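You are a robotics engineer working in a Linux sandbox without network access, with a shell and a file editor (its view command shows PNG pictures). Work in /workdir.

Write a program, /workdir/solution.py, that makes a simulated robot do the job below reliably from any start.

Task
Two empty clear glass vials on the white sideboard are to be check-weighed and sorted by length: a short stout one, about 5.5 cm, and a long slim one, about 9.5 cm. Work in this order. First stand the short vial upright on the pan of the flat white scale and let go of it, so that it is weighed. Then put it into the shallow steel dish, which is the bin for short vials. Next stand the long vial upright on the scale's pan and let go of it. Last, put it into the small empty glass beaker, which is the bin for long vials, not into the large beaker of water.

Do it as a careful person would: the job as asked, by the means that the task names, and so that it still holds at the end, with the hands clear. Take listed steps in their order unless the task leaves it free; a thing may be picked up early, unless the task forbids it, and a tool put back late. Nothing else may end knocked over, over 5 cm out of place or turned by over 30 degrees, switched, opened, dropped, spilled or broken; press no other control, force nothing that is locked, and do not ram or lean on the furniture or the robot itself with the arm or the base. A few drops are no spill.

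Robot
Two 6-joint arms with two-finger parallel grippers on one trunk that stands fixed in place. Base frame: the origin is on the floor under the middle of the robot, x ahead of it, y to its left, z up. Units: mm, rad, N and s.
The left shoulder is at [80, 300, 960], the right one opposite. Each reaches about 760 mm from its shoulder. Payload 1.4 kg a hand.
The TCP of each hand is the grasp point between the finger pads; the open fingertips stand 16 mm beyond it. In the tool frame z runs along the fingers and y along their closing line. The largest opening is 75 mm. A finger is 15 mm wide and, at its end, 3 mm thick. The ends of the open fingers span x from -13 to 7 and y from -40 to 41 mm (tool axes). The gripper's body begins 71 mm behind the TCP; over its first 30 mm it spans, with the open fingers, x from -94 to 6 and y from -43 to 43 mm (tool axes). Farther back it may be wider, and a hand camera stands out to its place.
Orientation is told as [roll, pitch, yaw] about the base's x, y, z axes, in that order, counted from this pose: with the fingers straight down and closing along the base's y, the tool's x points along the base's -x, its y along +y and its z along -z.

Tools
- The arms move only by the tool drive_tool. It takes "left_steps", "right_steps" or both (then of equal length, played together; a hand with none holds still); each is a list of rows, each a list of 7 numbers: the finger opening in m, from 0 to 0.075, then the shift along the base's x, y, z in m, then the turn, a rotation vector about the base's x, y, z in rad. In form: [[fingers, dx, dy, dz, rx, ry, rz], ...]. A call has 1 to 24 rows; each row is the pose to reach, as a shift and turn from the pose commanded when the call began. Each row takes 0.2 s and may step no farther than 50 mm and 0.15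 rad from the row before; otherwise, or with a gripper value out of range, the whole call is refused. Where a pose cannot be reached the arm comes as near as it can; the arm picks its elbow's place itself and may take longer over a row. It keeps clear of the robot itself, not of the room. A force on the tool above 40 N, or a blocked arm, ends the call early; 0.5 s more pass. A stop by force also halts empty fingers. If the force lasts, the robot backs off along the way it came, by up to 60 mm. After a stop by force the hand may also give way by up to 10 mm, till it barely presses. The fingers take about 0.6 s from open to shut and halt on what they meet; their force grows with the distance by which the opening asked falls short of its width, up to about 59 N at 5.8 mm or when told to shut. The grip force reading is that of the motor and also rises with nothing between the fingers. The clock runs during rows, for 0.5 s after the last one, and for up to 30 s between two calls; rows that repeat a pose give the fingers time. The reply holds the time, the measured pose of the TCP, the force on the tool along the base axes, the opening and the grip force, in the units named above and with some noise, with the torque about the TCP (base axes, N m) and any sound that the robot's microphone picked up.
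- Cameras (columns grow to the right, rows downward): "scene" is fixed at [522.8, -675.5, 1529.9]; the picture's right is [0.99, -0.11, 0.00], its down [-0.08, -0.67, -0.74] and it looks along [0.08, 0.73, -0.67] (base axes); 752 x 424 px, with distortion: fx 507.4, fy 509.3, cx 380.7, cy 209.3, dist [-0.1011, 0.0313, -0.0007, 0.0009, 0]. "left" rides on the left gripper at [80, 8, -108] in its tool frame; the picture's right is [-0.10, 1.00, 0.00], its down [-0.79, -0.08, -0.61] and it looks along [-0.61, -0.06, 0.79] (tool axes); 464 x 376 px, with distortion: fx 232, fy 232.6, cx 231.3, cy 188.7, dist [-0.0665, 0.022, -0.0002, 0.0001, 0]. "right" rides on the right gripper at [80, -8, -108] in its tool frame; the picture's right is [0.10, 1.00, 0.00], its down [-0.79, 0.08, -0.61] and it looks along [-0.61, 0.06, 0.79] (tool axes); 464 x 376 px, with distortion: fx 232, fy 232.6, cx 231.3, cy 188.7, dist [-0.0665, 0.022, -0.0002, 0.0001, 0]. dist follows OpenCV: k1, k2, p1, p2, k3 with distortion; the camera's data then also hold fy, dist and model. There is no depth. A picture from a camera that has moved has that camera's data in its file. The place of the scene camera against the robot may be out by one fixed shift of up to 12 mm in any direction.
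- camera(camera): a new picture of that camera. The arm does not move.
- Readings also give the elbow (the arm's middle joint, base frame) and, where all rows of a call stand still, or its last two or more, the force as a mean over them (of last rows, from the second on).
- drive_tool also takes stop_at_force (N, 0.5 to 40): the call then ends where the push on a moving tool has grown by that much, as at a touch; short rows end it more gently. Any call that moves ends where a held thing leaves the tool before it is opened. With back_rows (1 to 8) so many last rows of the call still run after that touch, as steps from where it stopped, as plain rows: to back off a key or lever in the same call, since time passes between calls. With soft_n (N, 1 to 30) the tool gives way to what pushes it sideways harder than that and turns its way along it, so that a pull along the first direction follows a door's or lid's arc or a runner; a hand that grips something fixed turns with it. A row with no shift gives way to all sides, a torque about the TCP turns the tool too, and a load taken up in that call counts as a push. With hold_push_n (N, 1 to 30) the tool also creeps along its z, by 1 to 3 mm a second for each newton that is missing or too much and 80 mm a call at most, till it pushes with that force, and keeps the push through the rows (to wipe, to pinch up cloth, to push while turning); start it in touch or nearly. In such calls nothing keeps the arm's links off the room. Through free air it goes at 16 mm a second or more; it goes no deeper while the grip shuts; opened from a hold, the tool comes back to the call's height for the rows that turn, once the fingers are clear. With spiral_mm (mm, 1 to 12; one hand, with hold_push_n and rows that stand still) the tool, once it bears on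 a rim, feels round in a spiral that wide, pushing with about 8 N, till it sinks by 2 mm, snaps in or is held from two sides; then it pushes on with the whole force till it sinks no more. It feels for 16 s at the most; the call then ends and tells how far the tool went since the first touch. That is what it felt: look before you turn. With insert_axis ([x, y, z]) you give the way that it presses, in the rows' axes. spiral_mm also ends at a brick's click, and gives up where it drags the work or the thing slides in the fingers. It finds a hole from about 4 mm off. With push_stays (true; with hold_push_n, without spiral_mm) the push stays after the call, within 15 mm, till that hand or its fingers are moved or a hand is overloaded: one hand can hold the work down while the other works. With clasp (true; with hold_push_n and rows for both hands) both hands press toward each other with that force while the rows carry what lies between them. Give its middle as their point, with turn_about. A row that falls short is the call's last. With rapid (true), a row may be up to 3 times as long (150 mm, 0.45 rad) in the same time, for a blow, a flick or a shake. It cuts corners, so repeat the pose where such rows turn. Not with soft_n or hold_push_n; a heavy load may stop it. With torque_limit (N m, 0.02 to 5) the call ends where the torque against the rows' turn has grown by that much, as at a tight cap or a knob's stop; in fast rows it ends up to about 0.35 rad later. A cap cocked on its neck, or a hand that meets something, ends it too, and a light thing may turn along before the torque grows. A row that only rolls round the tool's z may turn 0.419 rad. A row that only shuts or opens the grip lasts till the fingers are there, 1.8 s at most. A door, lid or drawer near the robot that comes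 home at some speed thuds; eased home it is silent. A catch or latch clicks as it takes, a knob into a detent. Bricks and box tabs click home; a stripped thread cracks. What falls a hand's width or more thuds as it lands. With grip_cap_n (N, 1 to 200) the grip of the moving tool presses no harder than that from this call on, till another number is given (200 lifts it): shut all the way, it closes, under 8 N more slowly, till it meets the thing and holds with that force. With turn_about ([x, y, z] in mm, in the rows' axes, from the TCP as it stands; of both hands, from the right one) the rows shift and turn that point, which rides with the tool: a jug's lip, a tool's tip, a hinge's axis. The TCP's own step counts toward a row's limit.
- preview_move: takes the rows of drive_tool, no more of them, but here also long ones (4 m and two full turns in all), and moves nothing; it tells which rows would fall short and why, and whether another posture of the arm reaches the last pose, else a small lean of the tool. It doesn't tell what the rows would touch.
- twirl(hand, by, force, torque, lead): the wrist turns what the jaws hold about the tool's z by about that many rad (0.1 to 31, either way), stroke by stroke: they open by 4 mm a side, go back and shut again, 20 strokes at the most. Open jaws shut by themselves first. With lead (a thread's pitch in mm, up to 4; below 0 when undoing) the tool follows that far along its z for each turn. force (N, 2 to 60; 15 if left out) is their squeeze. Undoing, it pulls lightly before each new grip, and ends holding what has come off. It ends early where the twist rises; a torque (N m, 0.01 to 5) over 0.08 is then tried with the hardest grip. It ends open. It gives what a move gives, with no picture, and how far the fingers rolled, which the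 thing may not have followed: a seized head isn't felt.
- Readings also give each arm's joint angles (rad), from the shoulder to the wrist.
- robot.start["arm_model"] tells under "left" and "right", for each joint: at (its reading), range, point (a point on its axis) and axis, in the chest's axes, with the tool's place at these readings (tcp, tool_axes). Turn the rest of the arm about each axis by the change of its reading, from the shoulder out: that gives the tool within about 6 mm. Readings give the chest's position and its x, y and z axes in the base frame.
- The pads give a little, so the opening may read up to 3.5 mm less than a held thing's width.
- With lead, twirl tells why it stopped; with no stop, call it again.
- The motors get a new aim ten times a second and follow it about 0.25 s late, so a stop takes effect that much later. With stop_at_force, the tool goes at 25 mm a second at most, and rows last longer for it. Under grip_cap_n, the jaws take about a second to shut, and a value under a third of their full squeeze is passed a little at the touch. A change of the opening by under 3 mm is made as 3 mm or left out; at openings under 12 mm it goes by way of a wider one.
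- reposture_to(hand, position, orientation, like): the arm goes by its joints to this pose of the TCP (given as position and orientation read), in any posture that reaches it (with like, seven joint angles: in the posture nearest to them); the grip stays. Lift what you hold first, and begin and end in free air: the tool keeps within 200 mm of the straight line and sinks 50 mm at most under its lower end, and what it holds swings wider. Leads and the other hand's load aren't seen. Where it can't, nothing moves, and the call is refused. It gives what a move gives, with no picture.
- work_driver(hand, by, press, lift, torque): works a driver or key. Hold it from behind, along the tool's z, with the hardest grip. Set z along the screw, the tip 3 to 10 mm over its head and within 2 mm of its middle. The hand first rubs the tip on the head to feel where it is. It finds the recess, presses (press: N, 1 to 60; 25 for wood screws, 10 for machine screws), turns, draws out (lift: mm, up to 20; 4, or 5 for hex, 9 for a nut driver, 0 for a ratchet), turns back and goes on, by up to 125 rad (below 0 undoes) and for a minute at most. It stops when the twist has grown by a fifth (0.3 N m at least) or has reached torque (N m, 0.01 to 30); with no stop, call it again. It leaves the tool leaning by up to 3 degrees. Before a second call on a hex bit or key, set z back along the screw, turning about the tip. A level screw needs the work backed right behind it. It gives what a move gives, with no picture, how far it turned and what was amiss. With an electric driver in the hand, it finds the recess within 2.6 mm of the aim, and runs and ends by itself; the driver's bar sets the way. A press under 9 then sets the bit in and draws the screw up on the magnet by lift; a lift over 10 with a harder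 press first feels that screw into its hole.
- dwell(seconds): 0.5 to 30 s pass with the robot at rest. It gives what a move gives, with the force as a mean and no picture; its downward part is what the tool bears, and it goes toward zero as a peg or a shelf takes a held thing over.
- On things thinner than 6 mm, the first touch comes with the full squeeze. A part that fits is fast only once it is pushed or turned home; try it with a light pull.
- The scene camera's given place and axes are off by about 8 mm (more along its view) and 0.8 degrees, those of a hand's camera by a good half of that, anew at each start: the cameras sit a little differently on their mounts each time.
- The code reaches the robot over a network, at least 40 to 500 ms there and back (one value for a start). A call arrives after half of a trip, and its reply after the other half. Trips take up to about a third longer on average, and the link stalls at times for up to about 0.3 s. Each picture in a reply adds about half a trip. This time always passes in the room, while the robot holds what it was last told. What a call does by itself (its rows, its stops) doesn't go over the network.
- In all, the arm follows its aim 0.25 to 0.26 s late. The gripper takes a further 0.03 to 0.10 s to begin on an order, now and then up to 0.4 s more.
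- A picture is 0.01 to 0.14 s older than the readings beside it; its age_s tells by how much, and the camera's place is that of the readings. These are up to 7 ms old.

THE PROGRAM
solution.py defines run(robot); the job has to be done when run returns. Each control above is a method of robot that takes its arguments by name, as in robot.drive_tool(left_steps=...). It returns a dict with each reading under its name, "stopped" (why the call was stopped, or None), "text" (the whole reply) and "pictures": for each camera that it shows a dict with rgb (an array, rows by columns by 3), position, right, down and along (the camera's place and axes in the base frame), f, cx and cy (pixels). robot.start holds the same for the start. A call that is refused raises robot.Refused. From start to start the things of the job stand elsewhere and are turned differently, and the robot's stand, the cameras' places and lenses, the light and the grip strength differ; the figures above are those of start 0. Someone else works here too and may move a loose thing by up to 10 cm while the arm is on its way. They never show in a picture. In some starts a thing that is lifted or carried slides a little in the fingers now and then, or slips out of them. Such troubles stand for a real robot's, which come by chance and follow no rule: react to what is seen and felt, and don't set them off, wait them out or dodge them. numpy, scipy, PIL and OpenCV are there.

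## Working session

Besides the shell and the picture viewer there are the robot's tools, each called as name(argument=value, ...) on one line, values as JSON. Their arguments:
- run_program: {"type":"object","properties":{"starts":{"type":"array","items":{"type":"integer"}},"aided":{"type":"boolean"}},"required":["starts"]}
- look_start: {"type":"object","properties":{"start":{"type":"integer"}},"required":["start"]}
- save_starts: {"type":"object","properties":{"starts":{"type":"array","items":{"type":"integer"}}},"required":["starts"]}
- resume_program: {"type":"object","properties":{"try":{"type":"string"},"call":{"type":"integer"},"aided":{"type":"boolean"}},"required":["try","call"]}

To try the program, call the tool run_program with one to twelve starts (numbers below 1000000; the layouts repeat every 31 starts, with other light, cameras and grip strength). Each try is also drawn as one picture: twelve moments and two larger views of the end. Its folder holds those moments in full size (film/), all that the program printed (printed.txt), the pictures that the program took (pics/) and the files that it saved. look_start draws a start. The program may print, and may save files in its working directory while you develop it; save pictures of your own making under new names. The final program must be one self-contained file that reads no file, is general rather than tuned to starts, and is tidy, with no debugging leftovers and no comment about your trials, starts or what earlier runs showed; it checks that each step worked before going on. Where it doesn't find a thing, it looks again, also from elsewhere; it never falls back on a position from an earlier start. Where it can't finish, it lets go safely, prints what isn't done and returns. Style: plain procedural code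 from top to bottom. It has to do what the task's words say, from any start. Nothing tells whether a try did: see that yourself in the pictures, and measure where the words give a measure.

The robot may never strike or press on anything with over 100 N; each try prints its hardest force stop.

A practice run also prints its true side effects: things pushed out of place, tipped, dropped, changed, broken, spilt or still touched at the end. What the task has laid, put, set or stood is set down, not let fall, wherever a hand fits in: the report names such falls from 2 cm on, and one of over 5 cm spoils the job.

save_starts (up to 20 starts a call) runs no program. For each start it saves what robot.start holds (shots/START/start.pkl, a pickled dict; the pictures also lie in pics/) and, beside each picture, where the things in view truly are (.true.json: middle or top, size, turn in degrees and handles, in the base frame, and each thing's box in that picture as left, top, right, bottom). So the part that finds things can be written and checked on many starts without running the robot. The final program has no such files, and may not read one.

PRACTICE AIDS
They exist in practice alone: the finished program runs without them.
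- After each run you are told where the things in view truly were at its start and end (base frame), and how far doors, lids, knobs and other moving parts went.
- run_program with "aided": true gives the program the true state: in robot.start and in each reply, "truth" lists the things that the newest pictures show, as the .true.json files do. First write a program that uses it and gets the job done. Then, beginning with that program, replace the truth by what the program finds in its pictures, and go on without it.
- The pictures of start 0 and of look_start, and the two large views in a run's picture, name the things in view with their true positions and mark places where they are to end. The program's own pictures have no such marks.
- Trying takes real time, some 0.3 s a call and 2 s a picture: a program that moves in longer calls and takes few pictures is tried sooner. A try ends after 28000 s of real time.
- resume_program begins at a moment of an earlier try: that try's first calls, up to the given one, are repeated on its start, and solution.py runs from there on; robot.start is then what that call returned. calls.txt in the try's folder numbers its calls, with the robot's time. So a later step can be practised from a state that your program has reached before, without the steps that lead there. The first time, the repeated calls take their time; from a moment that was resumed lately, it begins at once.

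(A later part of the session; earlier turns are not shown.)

```bash
cd /workdir && wc -l src/*.py && ls dev runs
```

```text
   59 src/00_head.py
  184 src/10_arm.py
   82 src/20_cam.py
  337 src/30_find.py
  113 src/35_cal.py
  332 src/40_plan.py
  371 src/50_job.py
 1478 total
dev:
aid.py
base.py
build.py
bundle.py
collect.py
cover.py
crops.py
data.py
evalfind.py
exams.py
grips.py
gt.py
lag.py
lm.py
load.py
mont.py
notes.py
old
old2
old3
old4
old5
old6
ortho.py
pics.py
plans.py
r1.sh
raw.py
rec.py
rep.py
resp.py
s1.py
show.py
sights.py
slides.py
solution_v1.py
sysid.py
topple.py
trace.py
truecam.py

runs:
003_start1
004_start1
004_start2
005_start2
005_start3
005_start5
005_start6
006_start0
006_start6
007_start1
007_start10
007_start11
007_start18
007_start19
007_start26
007_start30
007_start4
007_start6
007_start7
007_start8
007_start9
008_start0
009_start1
009_start11
009_start12
009_start13
009_start14
009_start15
009_start2
009_start6
009_start8
009_start9
010_start12
010_start14
010_start8
011_start1
011_start11
011_start12
011_start18
011_start19
011_start3
011_start30
011_start5
011_start6
011_start8
012_start40
012_start41
012_start42
012_start43
012_start44
012_start45
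012_start46
012_start47
012_start48
012_start49
012_start50
012_start51
013_start44
013_start51
014_start41
014_start44
014_start49
014_start51
015_start42
015_start43
015_start44
015_start51
016_start0
016_start2
016_start41
016_start48
016_start49
016_start52
016_start53
016_start9
017_start54
017_start55
017_start56
017_start57
017_start58
017_start59
017_start60
017_start61
017_start62
017_start63
018_start57
018_start58
018_start62
018_start63
019_start54
019_start55
019_start56
019_start57
019_start58
019_start59
```

```bash
cd /workdir && cat src/00_head.py src/10_arm.py src/20_cam.py
```

```text
"""Check-weigh two glass vials and sort them by length.

The hand cameras survey the sideboard, which also calibrates each hand.  Every vial is then taken
from the side, stood on the scale, let go, taken again and set into its bin.  Lengths are in mm and
angles in rad; places are in the base frame unless a comment says otherwise.
"""
import re
from types import SimpleNamespace

import cv2
import numpy as np
from scipy import ndimage
from scipy.optimize import least_squares
from scipy.spatial.transform import Rotation

DEG = np.pi / 180
UP = np.array([0.0, 0.0, 1.0])
HANDS = ("left", "right")
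OTHER = {"left": "right", "right": "left"}
SIDE = {"left": 1, "right": -1}

# The furniture and the things on it.
TABLE_Z, TABLE_DEPTH = 800.0, 412.0
FRONT_NEAREST, FRONT_FARTHEST = 400.0, 620.0  # the range in which the sideboard's front edge is sought
PAN_Z, PAN_AHEAD = 818.0, 18.0
DISH_FLOOR_Z, DISH_RIM_Z = 804.0, 822.0
BEAKER_FLOOR_Z, BEAKER_RIM_Z, BEAKER_RADIUS = 803.0, 872.0, 25.5
VIALS = {
    "short vial": SimpleNamespace(width=21.0, shoulder=45.0, length=55.0, tipping=21 * DEG, grips=(27.0, 32.0, 37.0)),
    "long vial": SimpleNamespace(width=18.0, shoulder=85.5, length=94.0, tipping=10.5 * DEG, grips=(57.0, 70.0)),
}
STEPS = (("short vial", "scale"), ("short vial", "dish"), ("long vial", "scale"), ("long vial", "beaker"))
# Upright prisms that the hands keep clear of: half length, half width, rounding, top.
SHAPES = {
    "scale": (92, 67, 18, PAN_Z + 2),
    "cleaner": (66, 90, 12, 925),
    "bottle": (0, 0, 31, 927),
    "second bottle": (0, 0, 31, 927),
    "dish": (70, 50, 0, DISH_RIM_Z),
    "beaker": (0, 0, 30, BEAKER_RIM_Z),
    "long vial": (0, 0, 13, TABLE_Z + 94),
    "short vial": (0, 0, 15, TABLE_Z + 55),
}
CLUTTER = {"bottle", "second bottle"}  # against these, clear glass is hard to make out

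# The arm.
SHOULDER_Z, UPPER_ARM, FOREARM, ELBOW_BEND, WRIST_LINK = 960.0, 264.0, 252.2, 0.2402, 73.9
WRIST_IN_TOOL = np.array([-43.5, 0.0, -166.5])
JOINT_LOW = np.array([-2.5, -1.53, 0.03, -1.53, -1.53, -2.05])
JOINT_HIGH = np.array([2.5, 2.05, 3.05, 1.53, 1.53, 2.05])
JOINT_SAG = np.array([0.0, 0.75, 1.0, 0.0, 0.0, 0.0]) * DEG  # how far the joints usually lie from their readings
JOINT_SCATTER = np.array([0.6, 0.4, 0.5, 3.5, 3.5, 3.5]) * DEG
FINGERS_DOWN = np.diag([-1.0, 1.0, -1.0])
CAMERA_LEVEL = 52.4 * DEG  # the pitch at which a hand camera looks level
WIDE_OPEN, NARROW_OPEN = 75.0, 52.0
GRIP_FORCE = 25
STAND_OFF = 55.0
LIFT = 26.0  # how far a carried vial's foot stays above what it is taken from or brought to
IMPOSSIBLE = 100.0
# ---------------------------------------------------------------- kinematics and motion

def heading(angle):
    """Level unit vector(s) at an angle from the base's x."""
    return np.stack([np.cos(angle), np.sin(angle), np.zeros(np.shape(angle))], -1)


def spin(rotvec):
    return Rotation.from_rotvec(rotvec).as_matrix()


def turn_between(start, end):
    return Rotation.from_matrix(end @ start.T).as_rotvec()


def tool_axes(pitch, yaw):
    """Axes of a tool that points along yaw, raised by pitch from straight down, closing level."""
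    pitch, yaw = np.broadcast_arrays(pitch, yaw)
    sin, cos, ahead = np.sin(pitch)[..., None], np.cos(pitch)[..., None], heading(yaw)
    return np.stack([-cos * ahead - sin * UP, heading(yaw + np.pi / 2), sin * ahead - cos * UP], -1)


def arm_foot(hand):
    return np.array([60.0, 300.0 * SIDE[hand], 0.0])


def bearing(origin, point):
    offset = np.asarray(point)[..., :2] - origin[:2]
    return np.arctan2(offset[..., 1], offset[..., 0])


def joint_angles(hand, position, axes, offsets=0.0):
    """Joint readings for tool pose(s), and the reach that is left there (below 0: out of reach)."""
    wrist = position + axes @ WRIST_IN_TOOL - arm_foot(hand)
    swing = np.arctan2(wrist[..., 1], wrist[..., 0])
    along, across = (np.einsum("...i,...ij->...j", heading(a), axes) for a in (swing, swing + np.pi / 2))
    slope = np.arctan2(along[..., 2], axes[..., 2, 2]) % (2 * np.pi)
    out = np.hypot(wrist[..., 0], wrist[..., 1]) - 20 - WRIST_LINK * np.sin(slope)
    rise = wrist[..., 2] - SHOULDER_Z - WRIST_LINK * np.cos(slope)
    span = np.hypot(out, rise)
    bend = np.arccos(np.clip((span ** 2 - UPPER_ARM ** 2 - FOREARM ** 2) / (2 * UPPER_ARM * FOREARM), -1, 1))
    shoulder = np.arctan2(out, rise) - np.arctan2(FOREARM * np.sin(bend), UPPER_ARM + FOREARM * np.cos(bend))
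    elbow = bend + ELBOW_BEND
    joints = np.stack([swing, shoulder, elbow, slope - shoulder - elbow,
                       np.arcsin(across[..., 2]), np.arctan2(across[..., 0], across[..., 1])], -1) - offsets
    to_stops = np.minimum(joints - JOINT_LOW, JOINT_HIGH - joints).min(-1)
    return joints, np.minimum(UPPER_ARM + FOREARM - span, 200 * to_stops)


def tool_pose(hand, joints):
    swing, shoulder, elbow, wrist, sideways, roll = joints
    slopes = np.array([shoulder, shoulder + elbow - ELBOW_BEND, shoulder + elbow + wrist])
    links = np.array([UPPER_ARM, FOREARM, WRIST_LINK])
    centre = (arm_foot(hand) + (20 + links @ np.sin(slopes)) * heading(swing)
              + (SHOULDER_Z + links @ np.cos(slopes)) * UP)
    axes = tool_axes(np.pi - slopes[2], swing) @ spin([-sideways, 0, 0]) @ spin([0, 0, roll])
    return centre - axes @ WRIST_IN_TOOL, axes


def read_pose(job, hand):
    """The tool's pose as the motors tell it."""
    axes = Rotation.from_euler("xyz", job.reading[hand + "_orientation"]).as_matrix() @ FINGERS_DOWN
    return np.array(job.reading[hand + "_position"], float), axes


def read_joints(job, hand):
    return joint_angles(hand, *read_pose(job, hand))[0]


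def corrected_pose(arm, joints, offsets):
    """Where the tool is when its joints lie off their readings.  At the arm's first pose its place reads true."""
    position, axes = tool_pose(arm.hand, joints + offsets)
    return position + anchor_shift(arm, offsets), axes


def anchor_shift(arm, offsets):
    return tool_pose(arm.hand, arm.first_joints)[0] - tool_pose(arm.hand, arm.first_joints + offsets)[0]


def true_pose(job, hand):
    return corrected_pose(job.arms[hand], read_joints(job, hand), job.arms[hand].offsets)


def solve(job, hand, position, axes):
    """The joint readings at true pose(s) of the tool, and the reach that is left there."""
    arm = job.arms[hand]
    return joint_angles(hand, position - anchor_shift(arm, arm.offsets), axes, arm.offsets)


def between(poses, step):
    """The poses along straight lines through the given ones, at most a step apart."""
    positions, turned = [], []
    for (start, start_axes), (end, end_axes) in zip(poses, poses[1:]):
        turn = turn_between(start_axes, end_axes)
        count = int(max(np.linalg.norm(end - start) / step, np.linalg.norm(turn) / min(0.1, step / 200))) + 1
        for share in np.arange(1, count + 1) / count:
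            positions.append(start + share * (end - start))
            turned.append(spin(share * turn) @ start_axes)
    return np.array(positions), np.array(turned)


def play(job, hand, aims, **options):
    """Send poses to the arm as rows, and keep track of its aim.  Tells whether all of them were played."""
    arm = job.arms[hand]
    for first in range(0, len(aims), 24):
        batch = aims[first:first + 24]
        rows = [[arm.opening / 1000, *((position - arm.aim[0]) / 1000).tolist(),
                 *turn_between(arm.aim[1], axes).tolist()] for position, axes in batch]
        job.reading = job.robot.drive_tool(**{hand + "_steps": rows}, **options)
        short = re.search(r"out of reach.*?\(row (\d+).*?short by ([\d.]+) mm", job.reading["text"])
        if job.reading["stopped"]:
            arm.aim, arm.way = read_pose(job, hand), np.zeros(6)
        elif short and float(short[2]) < 1:
            arm.aim = batch[int(short[1]) - 1][0], read_pose(job, hand)[1]
        elif "out of reach" in job.reading["text"]:
            joints = read_joints(job, hand)
            arm.aim = tool_pose(hand, joints + friction_lag(joints, arm.way))
        else:
            arm.aim = batch[-1]
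            continue
        return False
    return True


def friction_lag(joints, way):
    """How far friction keeps the joints behind their aim, for their ways of turning from -1 to 1."""
    band = np.array([0.12, 0.45 + 0.6 * np.sin(max(joints[1], 0)), 0.45, 0.35, 0.3, 0.3])
    return (band * way - [0, 0.1, 0.12, 0.05, 0, 0]) * DEG


def paced(path, step):
    """A path of joint angles, split up so that no joint turns fast and the arm comes to rest gently."""
    rows = [path[0]]
    for start, end in zip(path, path[1:]):
        count = int(abs(end - start).max() / (step * DEG / 5)) + 1
        rows += list(np.linspace(start, end, count + 1)[1:])
    return rows[1:-1] + [rows[-2] + share * (rows[-1] - rows[-2]) for share in (0.55, 0.85, 1)]


def move(job, hand, poses, step=30.0):
    """Take the tool through true poses, leading each joint by what its friction holds it back."""
    arm = job.arms[hand]
    joints = read_joints(job, hand)
    surplus = joint_angles(hand, *arm.aim)[0] - joints - friction_lag(joints, arm.way)
    aims, last = [], arm.aim
    path = solve(job, hand, *between([true_pose(job, hand)] + poses, step))[0]
    for wanted in paced([joints, *path], step):
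        way = np.clip(arm.way + (wanted - joints) / (0.3 * DEG), -1, 1)
        surplus *= np.exp(-np.linalg.norm(wanted - joints) / (12 * DEG) - 1.5 * abs(way - arm.way).max())
        joints, arm.way = wanted, way
        aim = tool_pose(hand, joints + friction_lag(joints, way) + surplus)
        if np.linalg.norm(aim[0] - last[0]) > 48 or np.linalg.norm(turn_between(last[1], aim[1])) > 0.14:
            aims += zip(*between([last, aim], 30))
        else:
            aims.append(aim)
        last = aim
    return play(job, hand, aims + [last])


def nudge(job, hand, shift):
    """Shift the arm's aim a little, without a lead for friction."""
    position, axes = job.arms[hand].aim
    return play(job, hand, [(position + share * np.clip(shift, -9, 9), axes) for share in (0.6, 1, 1)])


def settle(job, hand, position):
    """Nudge the tool sideways and down onto a place that it has come near.  Gives the shift that remains.

    Friction makes small moves along the arm or upward erratic, so these are left out.
    """
    across = heading(bearing(arm_foot(hand), position) + np.pi / 2)
    for _ in range(3):
        error = position - true_pose(job, hand)[0]
        if abs(error @ across) < 2 and error[2] > -3:
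            break
        nudge(job, hand, (error @ across) * across + min(error[2], 0) * UP)
    return position - true_pose(job, hand)[0]


def set_fingers(job, hand, opening, rows=2, **options):
    """Change the opening with the arm at rest.  Gives the width that the fingers reach."""
    job.arms[hand].opening = float(opening)
    play(job, hand, [job.arms[hand].aim] * rows, **options)
    return job.reading[hand + "_grip_width"]
# ---------------------------------------------------------------- pictures

def blur(image, sigma):
    return cv2.GaussianBlur(image, (0, 0), sigma)


def grain(light):
    """How plain an image is, edges aside; and its edges as vectors at twice their angle, at most 1 long."""
    down, across = np.gradient(light)
    xx, xy, yy = (blur(product, 1.2) for product in (across * across, across * down, down * down))
    least = np.sqrt(np.maximum((xx + yy) / 2 - np.hypot((xx - yy) / 2, xy), 0))
    return -least, np.array([xx - yy, 2 * xy]) / (xx + yy + 0.02 ** 2)


def free_of_hands(job, view):
    """A map that is 1 wherever neither of the dark grippers hides the room."""
    dark = view.light < np.percentile(view.light, 65) - 0.62
    _, parts = cv2.connectedComponents(cv2.morphologyEx(dark.astype(np.uint8), cv2.MORPH_OPEN, np.ones((3, 3))))
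    other = OTHER[view.arm.hand]
    position, axes = true_pose(job, other)
    marks = project(view, position + hand_spheres(other, job.reading[other + "_grip_width"])[:, :3] @ axes.T)
    labels = np.r_[parts[-25:, 190:275].ravel(), sample(np.float32(parts), marks.round())]
    hands = cv2.morphologyEx(np.isin(parts, labels[labels > 0]).astype(np.uint8), cv2.MORPH_CLOSE, np.ones((5, 5)))
    return 1 - cv2.dilate(hands, np.ones((5, 5))).astype(np.float32)


def make_view(job, hand, picture):
    """A hand camera's picture as maps that depend little on the light, with the pose it was taken in."""
    logs = np.log(blur(picture["rgb"].astype(np.float32), 0.6) + 8)
    light, redness = logs.mean(2), blur(logs[..., 0] - logs[..., 1], 0.8)
    left, _, right = np.linalg.svd(np.array([picture["right"], picture["down"], picture["along"]], float).T)
    position, axes = read_pose(job, hand)
    plainness, edges = grain(light)
    view = placed(SimpleNamespace(
        arm=job.arms[hand], picture=picture, joints=read_joints(job, hand), light=light, plainness=plainness,
        edges=edges, redness=redness, greenness=-redness, warmth=logs[..., 0] - logs[..., 2],
        lens_position=(np.array(picture["position"]) - position) @ axes, lens_axes=axes.T @ left @ right),
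        job.arms[hand].offsets)
    view.free = free_of_hands(job, view)
    return view


def look(job, hand):
    return make_view(job, hand, job.robot.camera(camera=hand)["pictures"][hand])


def placed(view, offsets):
    """The view with its camera where it truly is, given the offsets of the arm's joints."""
    position, axes = corrected_pose(view.arm, view.joints, offsets)
    eye = position + axes @ (view.lens_position + view.arm.mount)
    return SimpleNamespace(**{**vars(view), "eye": eye, "axes": axes @ view.lens_axes})


def to_pixels(view, rays):
    """Pixels of directions in the camera's axes; far outside the picture for what it cannot see."""
    picture = view.picture
    depth = np.maximum(rays[..., 2], 1e-3)
    x, y = np.clip(rays[..., 0] / depth, -2, 2), np.clip(rays[..., 1] / depth, -2, 2)
    square = np.minimum(x * x + y * y, 2)
    bend = 1 + square * (picture["dist"][0] + square * picture["dist"][1])
    return np.stack([picture["f"] * bend * x + picture["cx"], picture["fy"] * bend * y + picture["cy"]], -1)


def project(view, points):
    return to_pixels(view, (points - view.eye.astype(points.dtype)) @ view.axes.astype(points.dtype))


def sample(image, pixels):
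    """An image's values at pixels of any array shape; zero outside of it."""
    flat = np.asarray(pixels, np.float32).reshape(-1, 2)
    padded = np.resize(flat, (len(flat) // 1000 + 1, 1000, 2))
    return cv2.remap(image, padded, None, cv2.INTER_LINEAR).ravel()[:len(flat)].reshape(pixels.shape[:-1])


def grid(*ranges):
    """All combinations of the ranges' values, one in each row."""
    return np.stack(np.meshgrid(*ranges, indexing="ij"), -1).reshape(-1, len(ranges)).astype(float)


def spread(half, step):
    count = int(round(half / step))
    return step * np.arange(-count, count + 1)
```

```bash
cd /workdir && cat src/40_plan.py
```

```text
# ---------------------------------------------------------------- planning

def prisms(job, skip=()):
    """What stands in the room, in rows of x, y, yaw, half length, half width, rounding, top, hollow."""
    rows = [[job.front + TABLE_DEPTH / 2, 0, 0, TABLE_DEPTH / 2, 2000, 0, TABLE_Z, 0],
            [job.front + TABLE_DEPTH + 505, 0, 0, 500, 2000, 0, 3000, 0]]
    for name in job.things:
        if name not in skip:
            rows.append([*prism_of(job, name), name == "dish"])
            if name in VIALS:
                rows[-1][6] += foot_of(job, name)[2] - TABLE_Z
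    return np.array(rows, float)


def outline_gap(points, prism):
    """Level distance from points to a prism's outline, below 0 inside."""
    x, y, yaw, half_length, half_width, rounding = prism[:6]
    dx, dy = points[..., 0] - x, points[..., 1] - y
    along = abs(dx * np.cos(yaw) + dy * np.sin(yaw)) - half_length
    across = abs(dy * np.cos(yaw) - dx * np.sin(yaw)) - half_width
    return (np.hypot(np.maximum(along, 0), np.maximum(across, 0))
            + np.minimum(np.maximum(along, across), 0) - rounding)


def clearance(positions, axes, spheres, room):
    """The least distance from spheres that ride on the tool to the room, for each pose."""
    points = np.float32(positions[..., None, :] + spheres[..., :3] @ np.swapaxes(axes, -1, -2))
    least = np.inf
    for prism in np.float32(room):
        level, above = outline_gap(points, prism), points[..., 2] - prism[6]
        if prism[7]:
            level = abs(level + 1.5) - 1.5
        gap = np.hypot(np.maximum(level, 0), np.maximum(above, 0)) + np.minimum(np.maximum(level, above), 0)
        least = np.minimum(least, (gap - spheres[..., 3]).min(-1))
    return least


def hand_spheres(hand, opening):
    """The fingers, the gripper's body and the camera as spheres (x, y, z, radius) in the tool's axes."""
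    finger = np.array([[0, 2, 9, 7], [-5, 4, -12, 12], [-10, 6, -35, 17], [-15, 8, -58, 21], [-48, 4, -60, 18]])
    finger = finger + [0, opening / 2, 0, 0]
    body = [*grid([-20, -70], [-20, 20], [-88], [28]), [-43, 0, -130, 36], [-43, 0, -175, 44]]
    camera = [[88, 8 * SIDE[hand], -118, 18], [55, 6 * SIDE[hand], -120, 10], [20, 3 * SIDE[hand], -120, 12]]
    return np.vstack([finger, finger * [1, -1, 1, 1], body, camera])


def upright_in_tool(pitch):
    return np.stack([-np.sin(pitch), np.zeros(np.shape(pitch)), -np.cos(pitch)], -1)


def vial_spheres(held):
    heights = np.linspace(8, VIALS[held.name].length - 8, 5)
    return np.c_[held.foot + heights[:, None] * upright_in_tool(held.pitch), np.full(5, 14.0)]


def strain(gap, reach):
    """A cost that grows as a pose runs short of room or of reach; over IMPOSSIBLE where it has none."""
    return ((np.maximum(20 - gap, 0) / 5) ** 2 + (np.maximum(32 - reach, 0) / 7) ** 2
            + (np.maximum(10 - reach, 0) / 2) ** 2 + IMPOSSIBLE * (np.maximum(3 - gap, 0) + np.maximum(2 - reach, 0)))


def other_hand(job, hand):
    """A prism round the other hand."""
    position, axes = true_pose(job, OTHER[hand])
    yaw = np.arctan2(axes[1, 1], axes[0, 1]) - np.pi / 2
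    return [*(position - 130 * heading(yaw))[:2], yaw, 100, 0, 55, position[2] + 250, 0]


def pose_strain(job, hand, positions, axes, opening, skip=()):
    gap = clearance(positions, axes, hand_spheres(hand, opening), prisms(job, skip))
    return strain(gap, solve(job, hand, positions, axes)[1])


def pulled_in(job, hand, position, axes, margin=10):
    """The pose, drawn toward the shoulder until it is well in reach."""
    inward = -heading(bearing(arm_foot(hand), position))
    for _ in range(40):
        if solve(job, hand, position, axes)[1] > margin:
            break
        position = position + 4 * inward
    return position, axes


def moving_spheres(job, hand):
    arm = job.arms[hand]
    spheres = hand_spheres(hand, arm.held.width if arm.held else arm.opening)
    return np.vstack([spheres, vial_spheres(arm.held)]) if arm.held else spheres


def lost_hold(job, hand):
    """Whether a vial that the hand should hold has left its fingers."""
    held = job.arms[hand].held
    return bool(held) and job.reading[hand + "_grip_width"] < VIALS[held.name].width - 5


def routes_between(job, hand, start, goal):
    """Lists of poses that lead to a goal at several heights, in straight lines or by even turns of the joints."""
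    arm, lowest, routes = job.arms[hand], min(start[0][2], goal[0][2]), []
    for level in np.arange(lowest, max(lowest + 1, 1080), 20):
        for back in (0, 40):
            vias = [pulled_in(job, hand, np.r_[position[:2], max(level, position[2])]
                              - back * heading(bearing(arm_foot(hand), position)), axes)
                    for position, axes in (start, goal)]
            rise, fall = ([via] * int(np.linalg.norm(via[0] - end[0]) > 8) for via, end in zip(vias, (start, goal)))
            routes.append(rise + fall + [goal])
            if np.linalg.norm(turn_between(start[1], goal[1])) > 70 * DEG:
                turns = np.linspace(*(solve(job, hand, *via)[0] for via in vias), 10)[1:-1]
                routes.append(rise + [corrected_pose(arm, joints, arm.offsets) for joints in turns] + fall + [goal])
    return routes


def travel(job, hand, goal, step=40.0):
    """Go to a pose by the shortest way that leaves room, then tell whether the tool got there."""
    spheres, room = moving_spheres(job, hand), np.vstack([prisms(job), other_hand(job, hand)])

    def cost(route):
        positions, axes = between([true_pose(job, hand)] + route, 10)
        reach = solve(job, hand, positions, axes)[1]
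        gap = clearance(positions, axes, spheres, room)
        return (np.maximum(24 - gap, 0) ** 2 / 20 + 20 * np.maximum(3 - reach, 0) + 1).sum()

    for _ in range(3):
        route = min(routes_between(job, hand, true_pose(job, hand), goal), key=cost)
        if move(job, hand, route, step) or lost_hold(job, hand):
            break
    return np.linalg.norm(true_pose(job, hand)[0] - goal[0]) < 25 and not lost_hold(job, hand)


def viewpoint(job, hand, point, yaw, distance, slope):
    """A free pose near the wished one that looks down on a point, with no clutter before or behind it."""
    options = grid(distance + np.arange(0, 261, 20), slope + spread(12 * DEG, 4 * DEG),
                   yaw + spread(40 * DEG, 8 * DEG), np.array([17, 22, 27]) * DEG)
    far, down, facing, below = options.T
    axes = tool_axes(CAMERA_LEVEL - down + below, facing)
    eyes = point + far[:, None] * (np.sin(down)[:, None] * UP - np.cos(down)[:, None] * heading(facing))
    positions = eyes - axes @ [80, 8 * SIDE[hand], -108]
    gaps = clearance(positions, axes, moving_spheres(job, hand), np.vstack([prisms(job), other_hand(job, hand)]))
    cost = strain(gaps - 10, solve(job, hand, positions, axes)[1])
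    cost += (((options - [distance, slope, yaw, 22 * DEG]) / [50, 8 * DEG, 15 * DEG, 6 * DEG]) ** 2).sum(1)
    sight_lines = point + (spread(200, 25)[:, None, None] / far[:, None]) * (point - eyes)
    for name in job.things.keys() & CLUTTER:
        prism = prism_of(job, name)
        gap = np.hypot(np.maximum(outline_gap(sight_lines, prism), 0), np.maximum(sight_lines[..., 2] - prism[6], 0))
        cost += (np.maximum(30 - gap.min(0), 0) / 13) ** 2
    return positions[cost.argmin()], axes[cost.argmin()]


def raised_pose(hand, inward, radius, height, pitch):
    """A pose high up in front of the shoulder, swung toward the other arm by an angle."""
    yaw = -SIDE[hand] * inward
    return arm_foot(hand) + radius * heading(yaw) + height * UP, tool_axes(pitch, yaw)


def stances(job, hand, target, name):
    """Ways to stand a hand by a vial's foot at a target, in rows of x, y, z, lean, yaw, opening and cost."""
    x, y, yaw = job.things[target]
    offsets, slack, leans, drops, openings = np.zeros((1, 2)), 1, [0], [0], [NARROW_OPEN, WIDE_OPEN]
    if target == "scale":
        centre, offsets, slack = np.r_[x, y, PAN_Z] + PAN_AHEAD * heading(yaw), grid(spread(36, 18), spread(40, 20)), 22
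        leans = np.array([0, -0.25, -0.5]) * VIALS[name].tipping
    elif target == "dish":
        centre, offsets, slack = np.r_[x, y, DISH_FLOOR_Z], grid(spread(36, 18), spread(16, 16)), 18
        leans = np.array([0, -5, -10]) * DEG
    elif target == "beaker":
        centre, leans, drops, openings = np.r_[x, y, BEAKER_FLOOR_Z], np.arange(-8, 21, 4) * DEG, range(0, 31, 3), [34]
    else:
        centre = foot_of(job, name)
    rows = []
    for spot, lean, drop, veer, opening in grid(range(len(offsets)), leans, drops, spread(40 * DEG, 10 * DEG), openings):
        offset = offsets[int(spot)]
        foot = centre + offset[0] * heading(yaw) + offset[1] * heading(yaw + np.pi / 2) + drop * UP
        facing = bearing(arm_foot(hand), foot) + veer
        if target == "beaker":
            foot = foot + (30 - drop / 2) * np.tan(lean) * heading(facing)
        cost = (offset @ offset / slack ** 2 + (lean / ((2 if target == "scale" else 5) * DEG)) ** 2 + (drop / 5) ** 2
                + (veer / (25 * DEG)) ** 2 + (opening < WIDE_OPEN) * (1 if target == name else -0.5))
        rows.append([*foot, lean, facing, opening, cost])
    return np.array(rows)


def stance_pose(stance, pitch, foot_in_tool):
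    axes = tool_axes(pitch + stance[..., 3], stance[..., 4])
    return stance[..., :3] - (axes @ foot_in_tool[..., None])[..., 0], axes


def way_up(stance):
    """The direction of a vial's axis in a stance."""
    return np.cos(stance[..., 3:4]) * UP - np.sin(stance[..., 3:4]) * heading(stance[..., 4])


def way_back(stance):
    """From a vial to where the open hand stands clear of it and sees it between the fingers."""
    return -STAND_OFF * heading(stance[..., 4]) + LIFT * UP


def way_out(stance, target):
    """From a stance to where the vial hangs clear above its target."""
    rise = LIFT + (BEAKER_RIM_Z - stance[..., 2:3] if target == "beaker" else 0)
    return rise * way_up(stance)


def stance_costs(job, hand, target, name, pitches, feet_in_tool):
    """The stances at a target, and what each costs for each of the ways to hold the vial."""
    table = stances(job, hand, target, name)
    costs = np.zeros((len(table), len(pitches)))
    for opening in np.unique(table[:, 5]):
        rows = table[:, 5] == opening
        stance = table[rows, None]
        position, axes = stance_pose(stance, pitches, feet_in_tool)
        shifts, skip = [0, way_out(stance, target)], [name, "beaker"]
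        if target != "beaker":
            shifts, skip = shifts + [way_back(stance) / 2, way_back(stance)], [name]
        costs[rows] = stance[..., 6] + np.max(
            [pose_strain(job, hand, position + shift, axes, opening, skip) for shift in shifts], 0)
        if target == "beaker":
            costs[rows] += IMPOSSIBLE * np.maximum(BEAKER_RIM_Z + 9.5 - position[..., 2], 0)
    return table, costs


def holds(name):
    """The ways to hold a vial: the tool's pitches, the vial's foot in the tool's axes and how ill each is liked."""
    grips = VIALS[name].grips
    pitches, heights = grid(np.arange(38, 71, 4) * DEG, grips).T
    liking = ((pitches / DEG - 44) / 14) ** 2 + (heights - grips[0]) / 4
    return pitches, -heights[:, None] * upright_in_tool(pitches), liking


def rate_pan(job, name):
    """Note for spots on the pan how hard it is to take a vial from there to its bin."""
    pitches, feet, _ = holds(name)
    job.onward = {}
    for hand in HANDS:
        table, taking = stance_costs(job, hand, "scale", name, pitches, feet)
        total = (taking + stance_costs(job, hand, dict(STEPS)[name], name, pitches, feet)[1].min(0)).min(1)
        for stance, cost in zip(table, total):
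            job.onward[tuple(stance[:2])] = min(cost, job.onward.get(tuple(stance[:2]), np.inf))


def onward_costs(job, target, table):
    """For stances at a target, how hard it is to go on from there to the vial's bin."""
    spots, costs = np.array(list(job.onward)), np.array(list(job.onward.values()))
    return (target == "scale") * costs[np.linalg.norm(table[:, None, :2] - spots, axis=2).argmin(1)]


def plan_transfer(job, name, target, hands):
    """The hand, stance, pitch and grip height that best suit both taking a vial and its target."""
    pitches, feet, liking = holds(name)
    plans = []
    for hand in hands:
        table, taking = stance_costs(job, hand, name, name, pitches, feet)
        there, setting = stance_costs(job, hand, target, name, pitches, feet)
        total = taking.min(0) + (setting + onward_costs(job, target, there)[:, None]).min(0) + liking
        best = total.argmin()
        plans.append(SimpleNamespace(cost=total[best], name=name, target=target, hand=hand, pitch=pitches[best],
                                     foot=feet[best], stance=table[taking[:, best].argmin()]))
    return min(plans, key=lambda plan: plan.cost)


def plan_setting(job, held, target):
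    """The best stance at a target for a vial as it sits in the fingers, and its cost."""
    table, costs = stance_costs(job, held.hand, target, held.name, np.array([held.pitch]), held.foot[None])
    best = (costs[:, 0] + np.minimum(onward_costs(job, target, table), 30)).argmin()
    return table[best], costs[best, 0]


def lying_grips(name, upending):
    """Ways to take a lying vial, in rows of the tool's yaw from the vial's, its pitch, grip height, opening and cost.

    Only a hand that leans over the vial's neck can turn it upright.
    """
    vial = VIALS[name]
    if upending:
        table = grid([0], np.arange(-38, -17, 4) * DEG, vial.grips, [WIDE_OPEN])
        return np.c_[table, (table[:, 2] - vial.grips[0]) / 4]
    askew, about, pitches, shares, openings = grid(spread(50 * DEG, 10 * DEG), [0, np.pi], np.arange(-16, 53, 4) * DEG,
                                                   np.arange(0.1, 1, 0.15), [NARROW_OPEN - 6, WIDE_OPEN]).T
    leeway = openings / 2 * np.cos(askew) - 7.5 * abs(np.sin(askew)) - vial.width / 2
    costs = ((askew / (10 * DEG)) ** 2 + (pitches / (30 * DEG)) ** 2 + (9 * (shares - 0.55)) ** 2
             + (np.maximum(16 - leeway, 0) / 2) ** 2)
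    return np.c_[askew + about, pitches, shares * vial.shoulder, openings, costs][leeway > 6]


def lying_pose(job, name, place, grip):
    """The tool's pose(s) with the fingertips on the floor on both sides of a lying vial."""
    position = place * [1, 1, 0] + (grip[..., 2:3] - VIALS[name].length / 2) * heading(place[..., 2])
    return (position + (floor_at(job, place)[..., None] + 14) * UP,
            tool_axes(grip[..., 1], place[..., 2] + grip[..., 0]))


def lying_costs(job, hand, name, places, grips):
    """What it costs a hand to be at a lying vial, for each of many places and ways to take it."""
    costs, room = np.zeros((len(places), len(grips))), prisms(job, [name])
    for opening in np.unique(grips[:, 3]):
        rows = grips[:, 3] == opening
        position, axes = lying_pose(job, name, places[:, None], grips[rows])
        spheres = np.vstack([hand_spheres(hand, opening), [*WRIST_IN_TOOL, 85]])
        spheres[spheres[:, 2] > -20, 3] -= 10
        costs[:, rows] = np.max([strain(clearance(raised, axes, spheres, room), solve(job, hand, raised, axes)[1])
                                 for raised in (position, position + 60 * UP)], 0)
    return costs + grips[:, 4]


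def upending_costs(job, hand, name, places):
    """The same for taking it so that it can be stood on the scale."""
    grips = lying_grips(name, True)
    upright = grips[:, 1] + np.pi / 2
    setting = stance_costs(job, hand, "scale", name, upright, -grips[:, 2:3] * upright_in_tool(upright))[1].min(0)
    return lying_costs(job, hand, name, places, grips) + setting / 2


def plan_lying(job, name):
    """The hand and the grip for a lying vial, and whether they can upend it.  The hand is None if neither reaches it."""
    places = job.things[name][None]
    costs = np.array([upending_costs(job, hand, name, places)[0] for hand in HANDS])
    upending = costs.min() < 45
    grips = lying_grips(name, upending)
    if not upending:
        costs = np.array([lying_costs(job, hand, name, places, grips)[0] for hand in HANDS])
    return HANDS[costs.min(1).argmin()] if costs.min() < IMPOSSIBLE else None, grips[costs.min(0).argmin()], upending


def plan_laying(job, hand, name, grip):
    """The tool's pose that lays a vial on a free place near the front edge, from where it can be upended."""
    half = VIALS[name].length / 2
    places = grid(job.front + np.arange(30, 111, 20), spread(480, 30), np.arange(0, 360, 15) * DEG)
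    free = places[:, 0] - half * abs(np.cos(places[:, 2])) > job.front + 20
    for other in job.things.keys() - {name}:
        free &= outline_gap(places, prism_of(job, other)) > half + 15
    places = places[free]
    costs = lying_costs(job, hand, name, places, grip[None])[:, 0]
    costs += np.min([upending_costs(job, each, name, places).min(1) for each in HANDS], 0)
    return lying_pose(job, name, places[costs.argmin()], grip)
```

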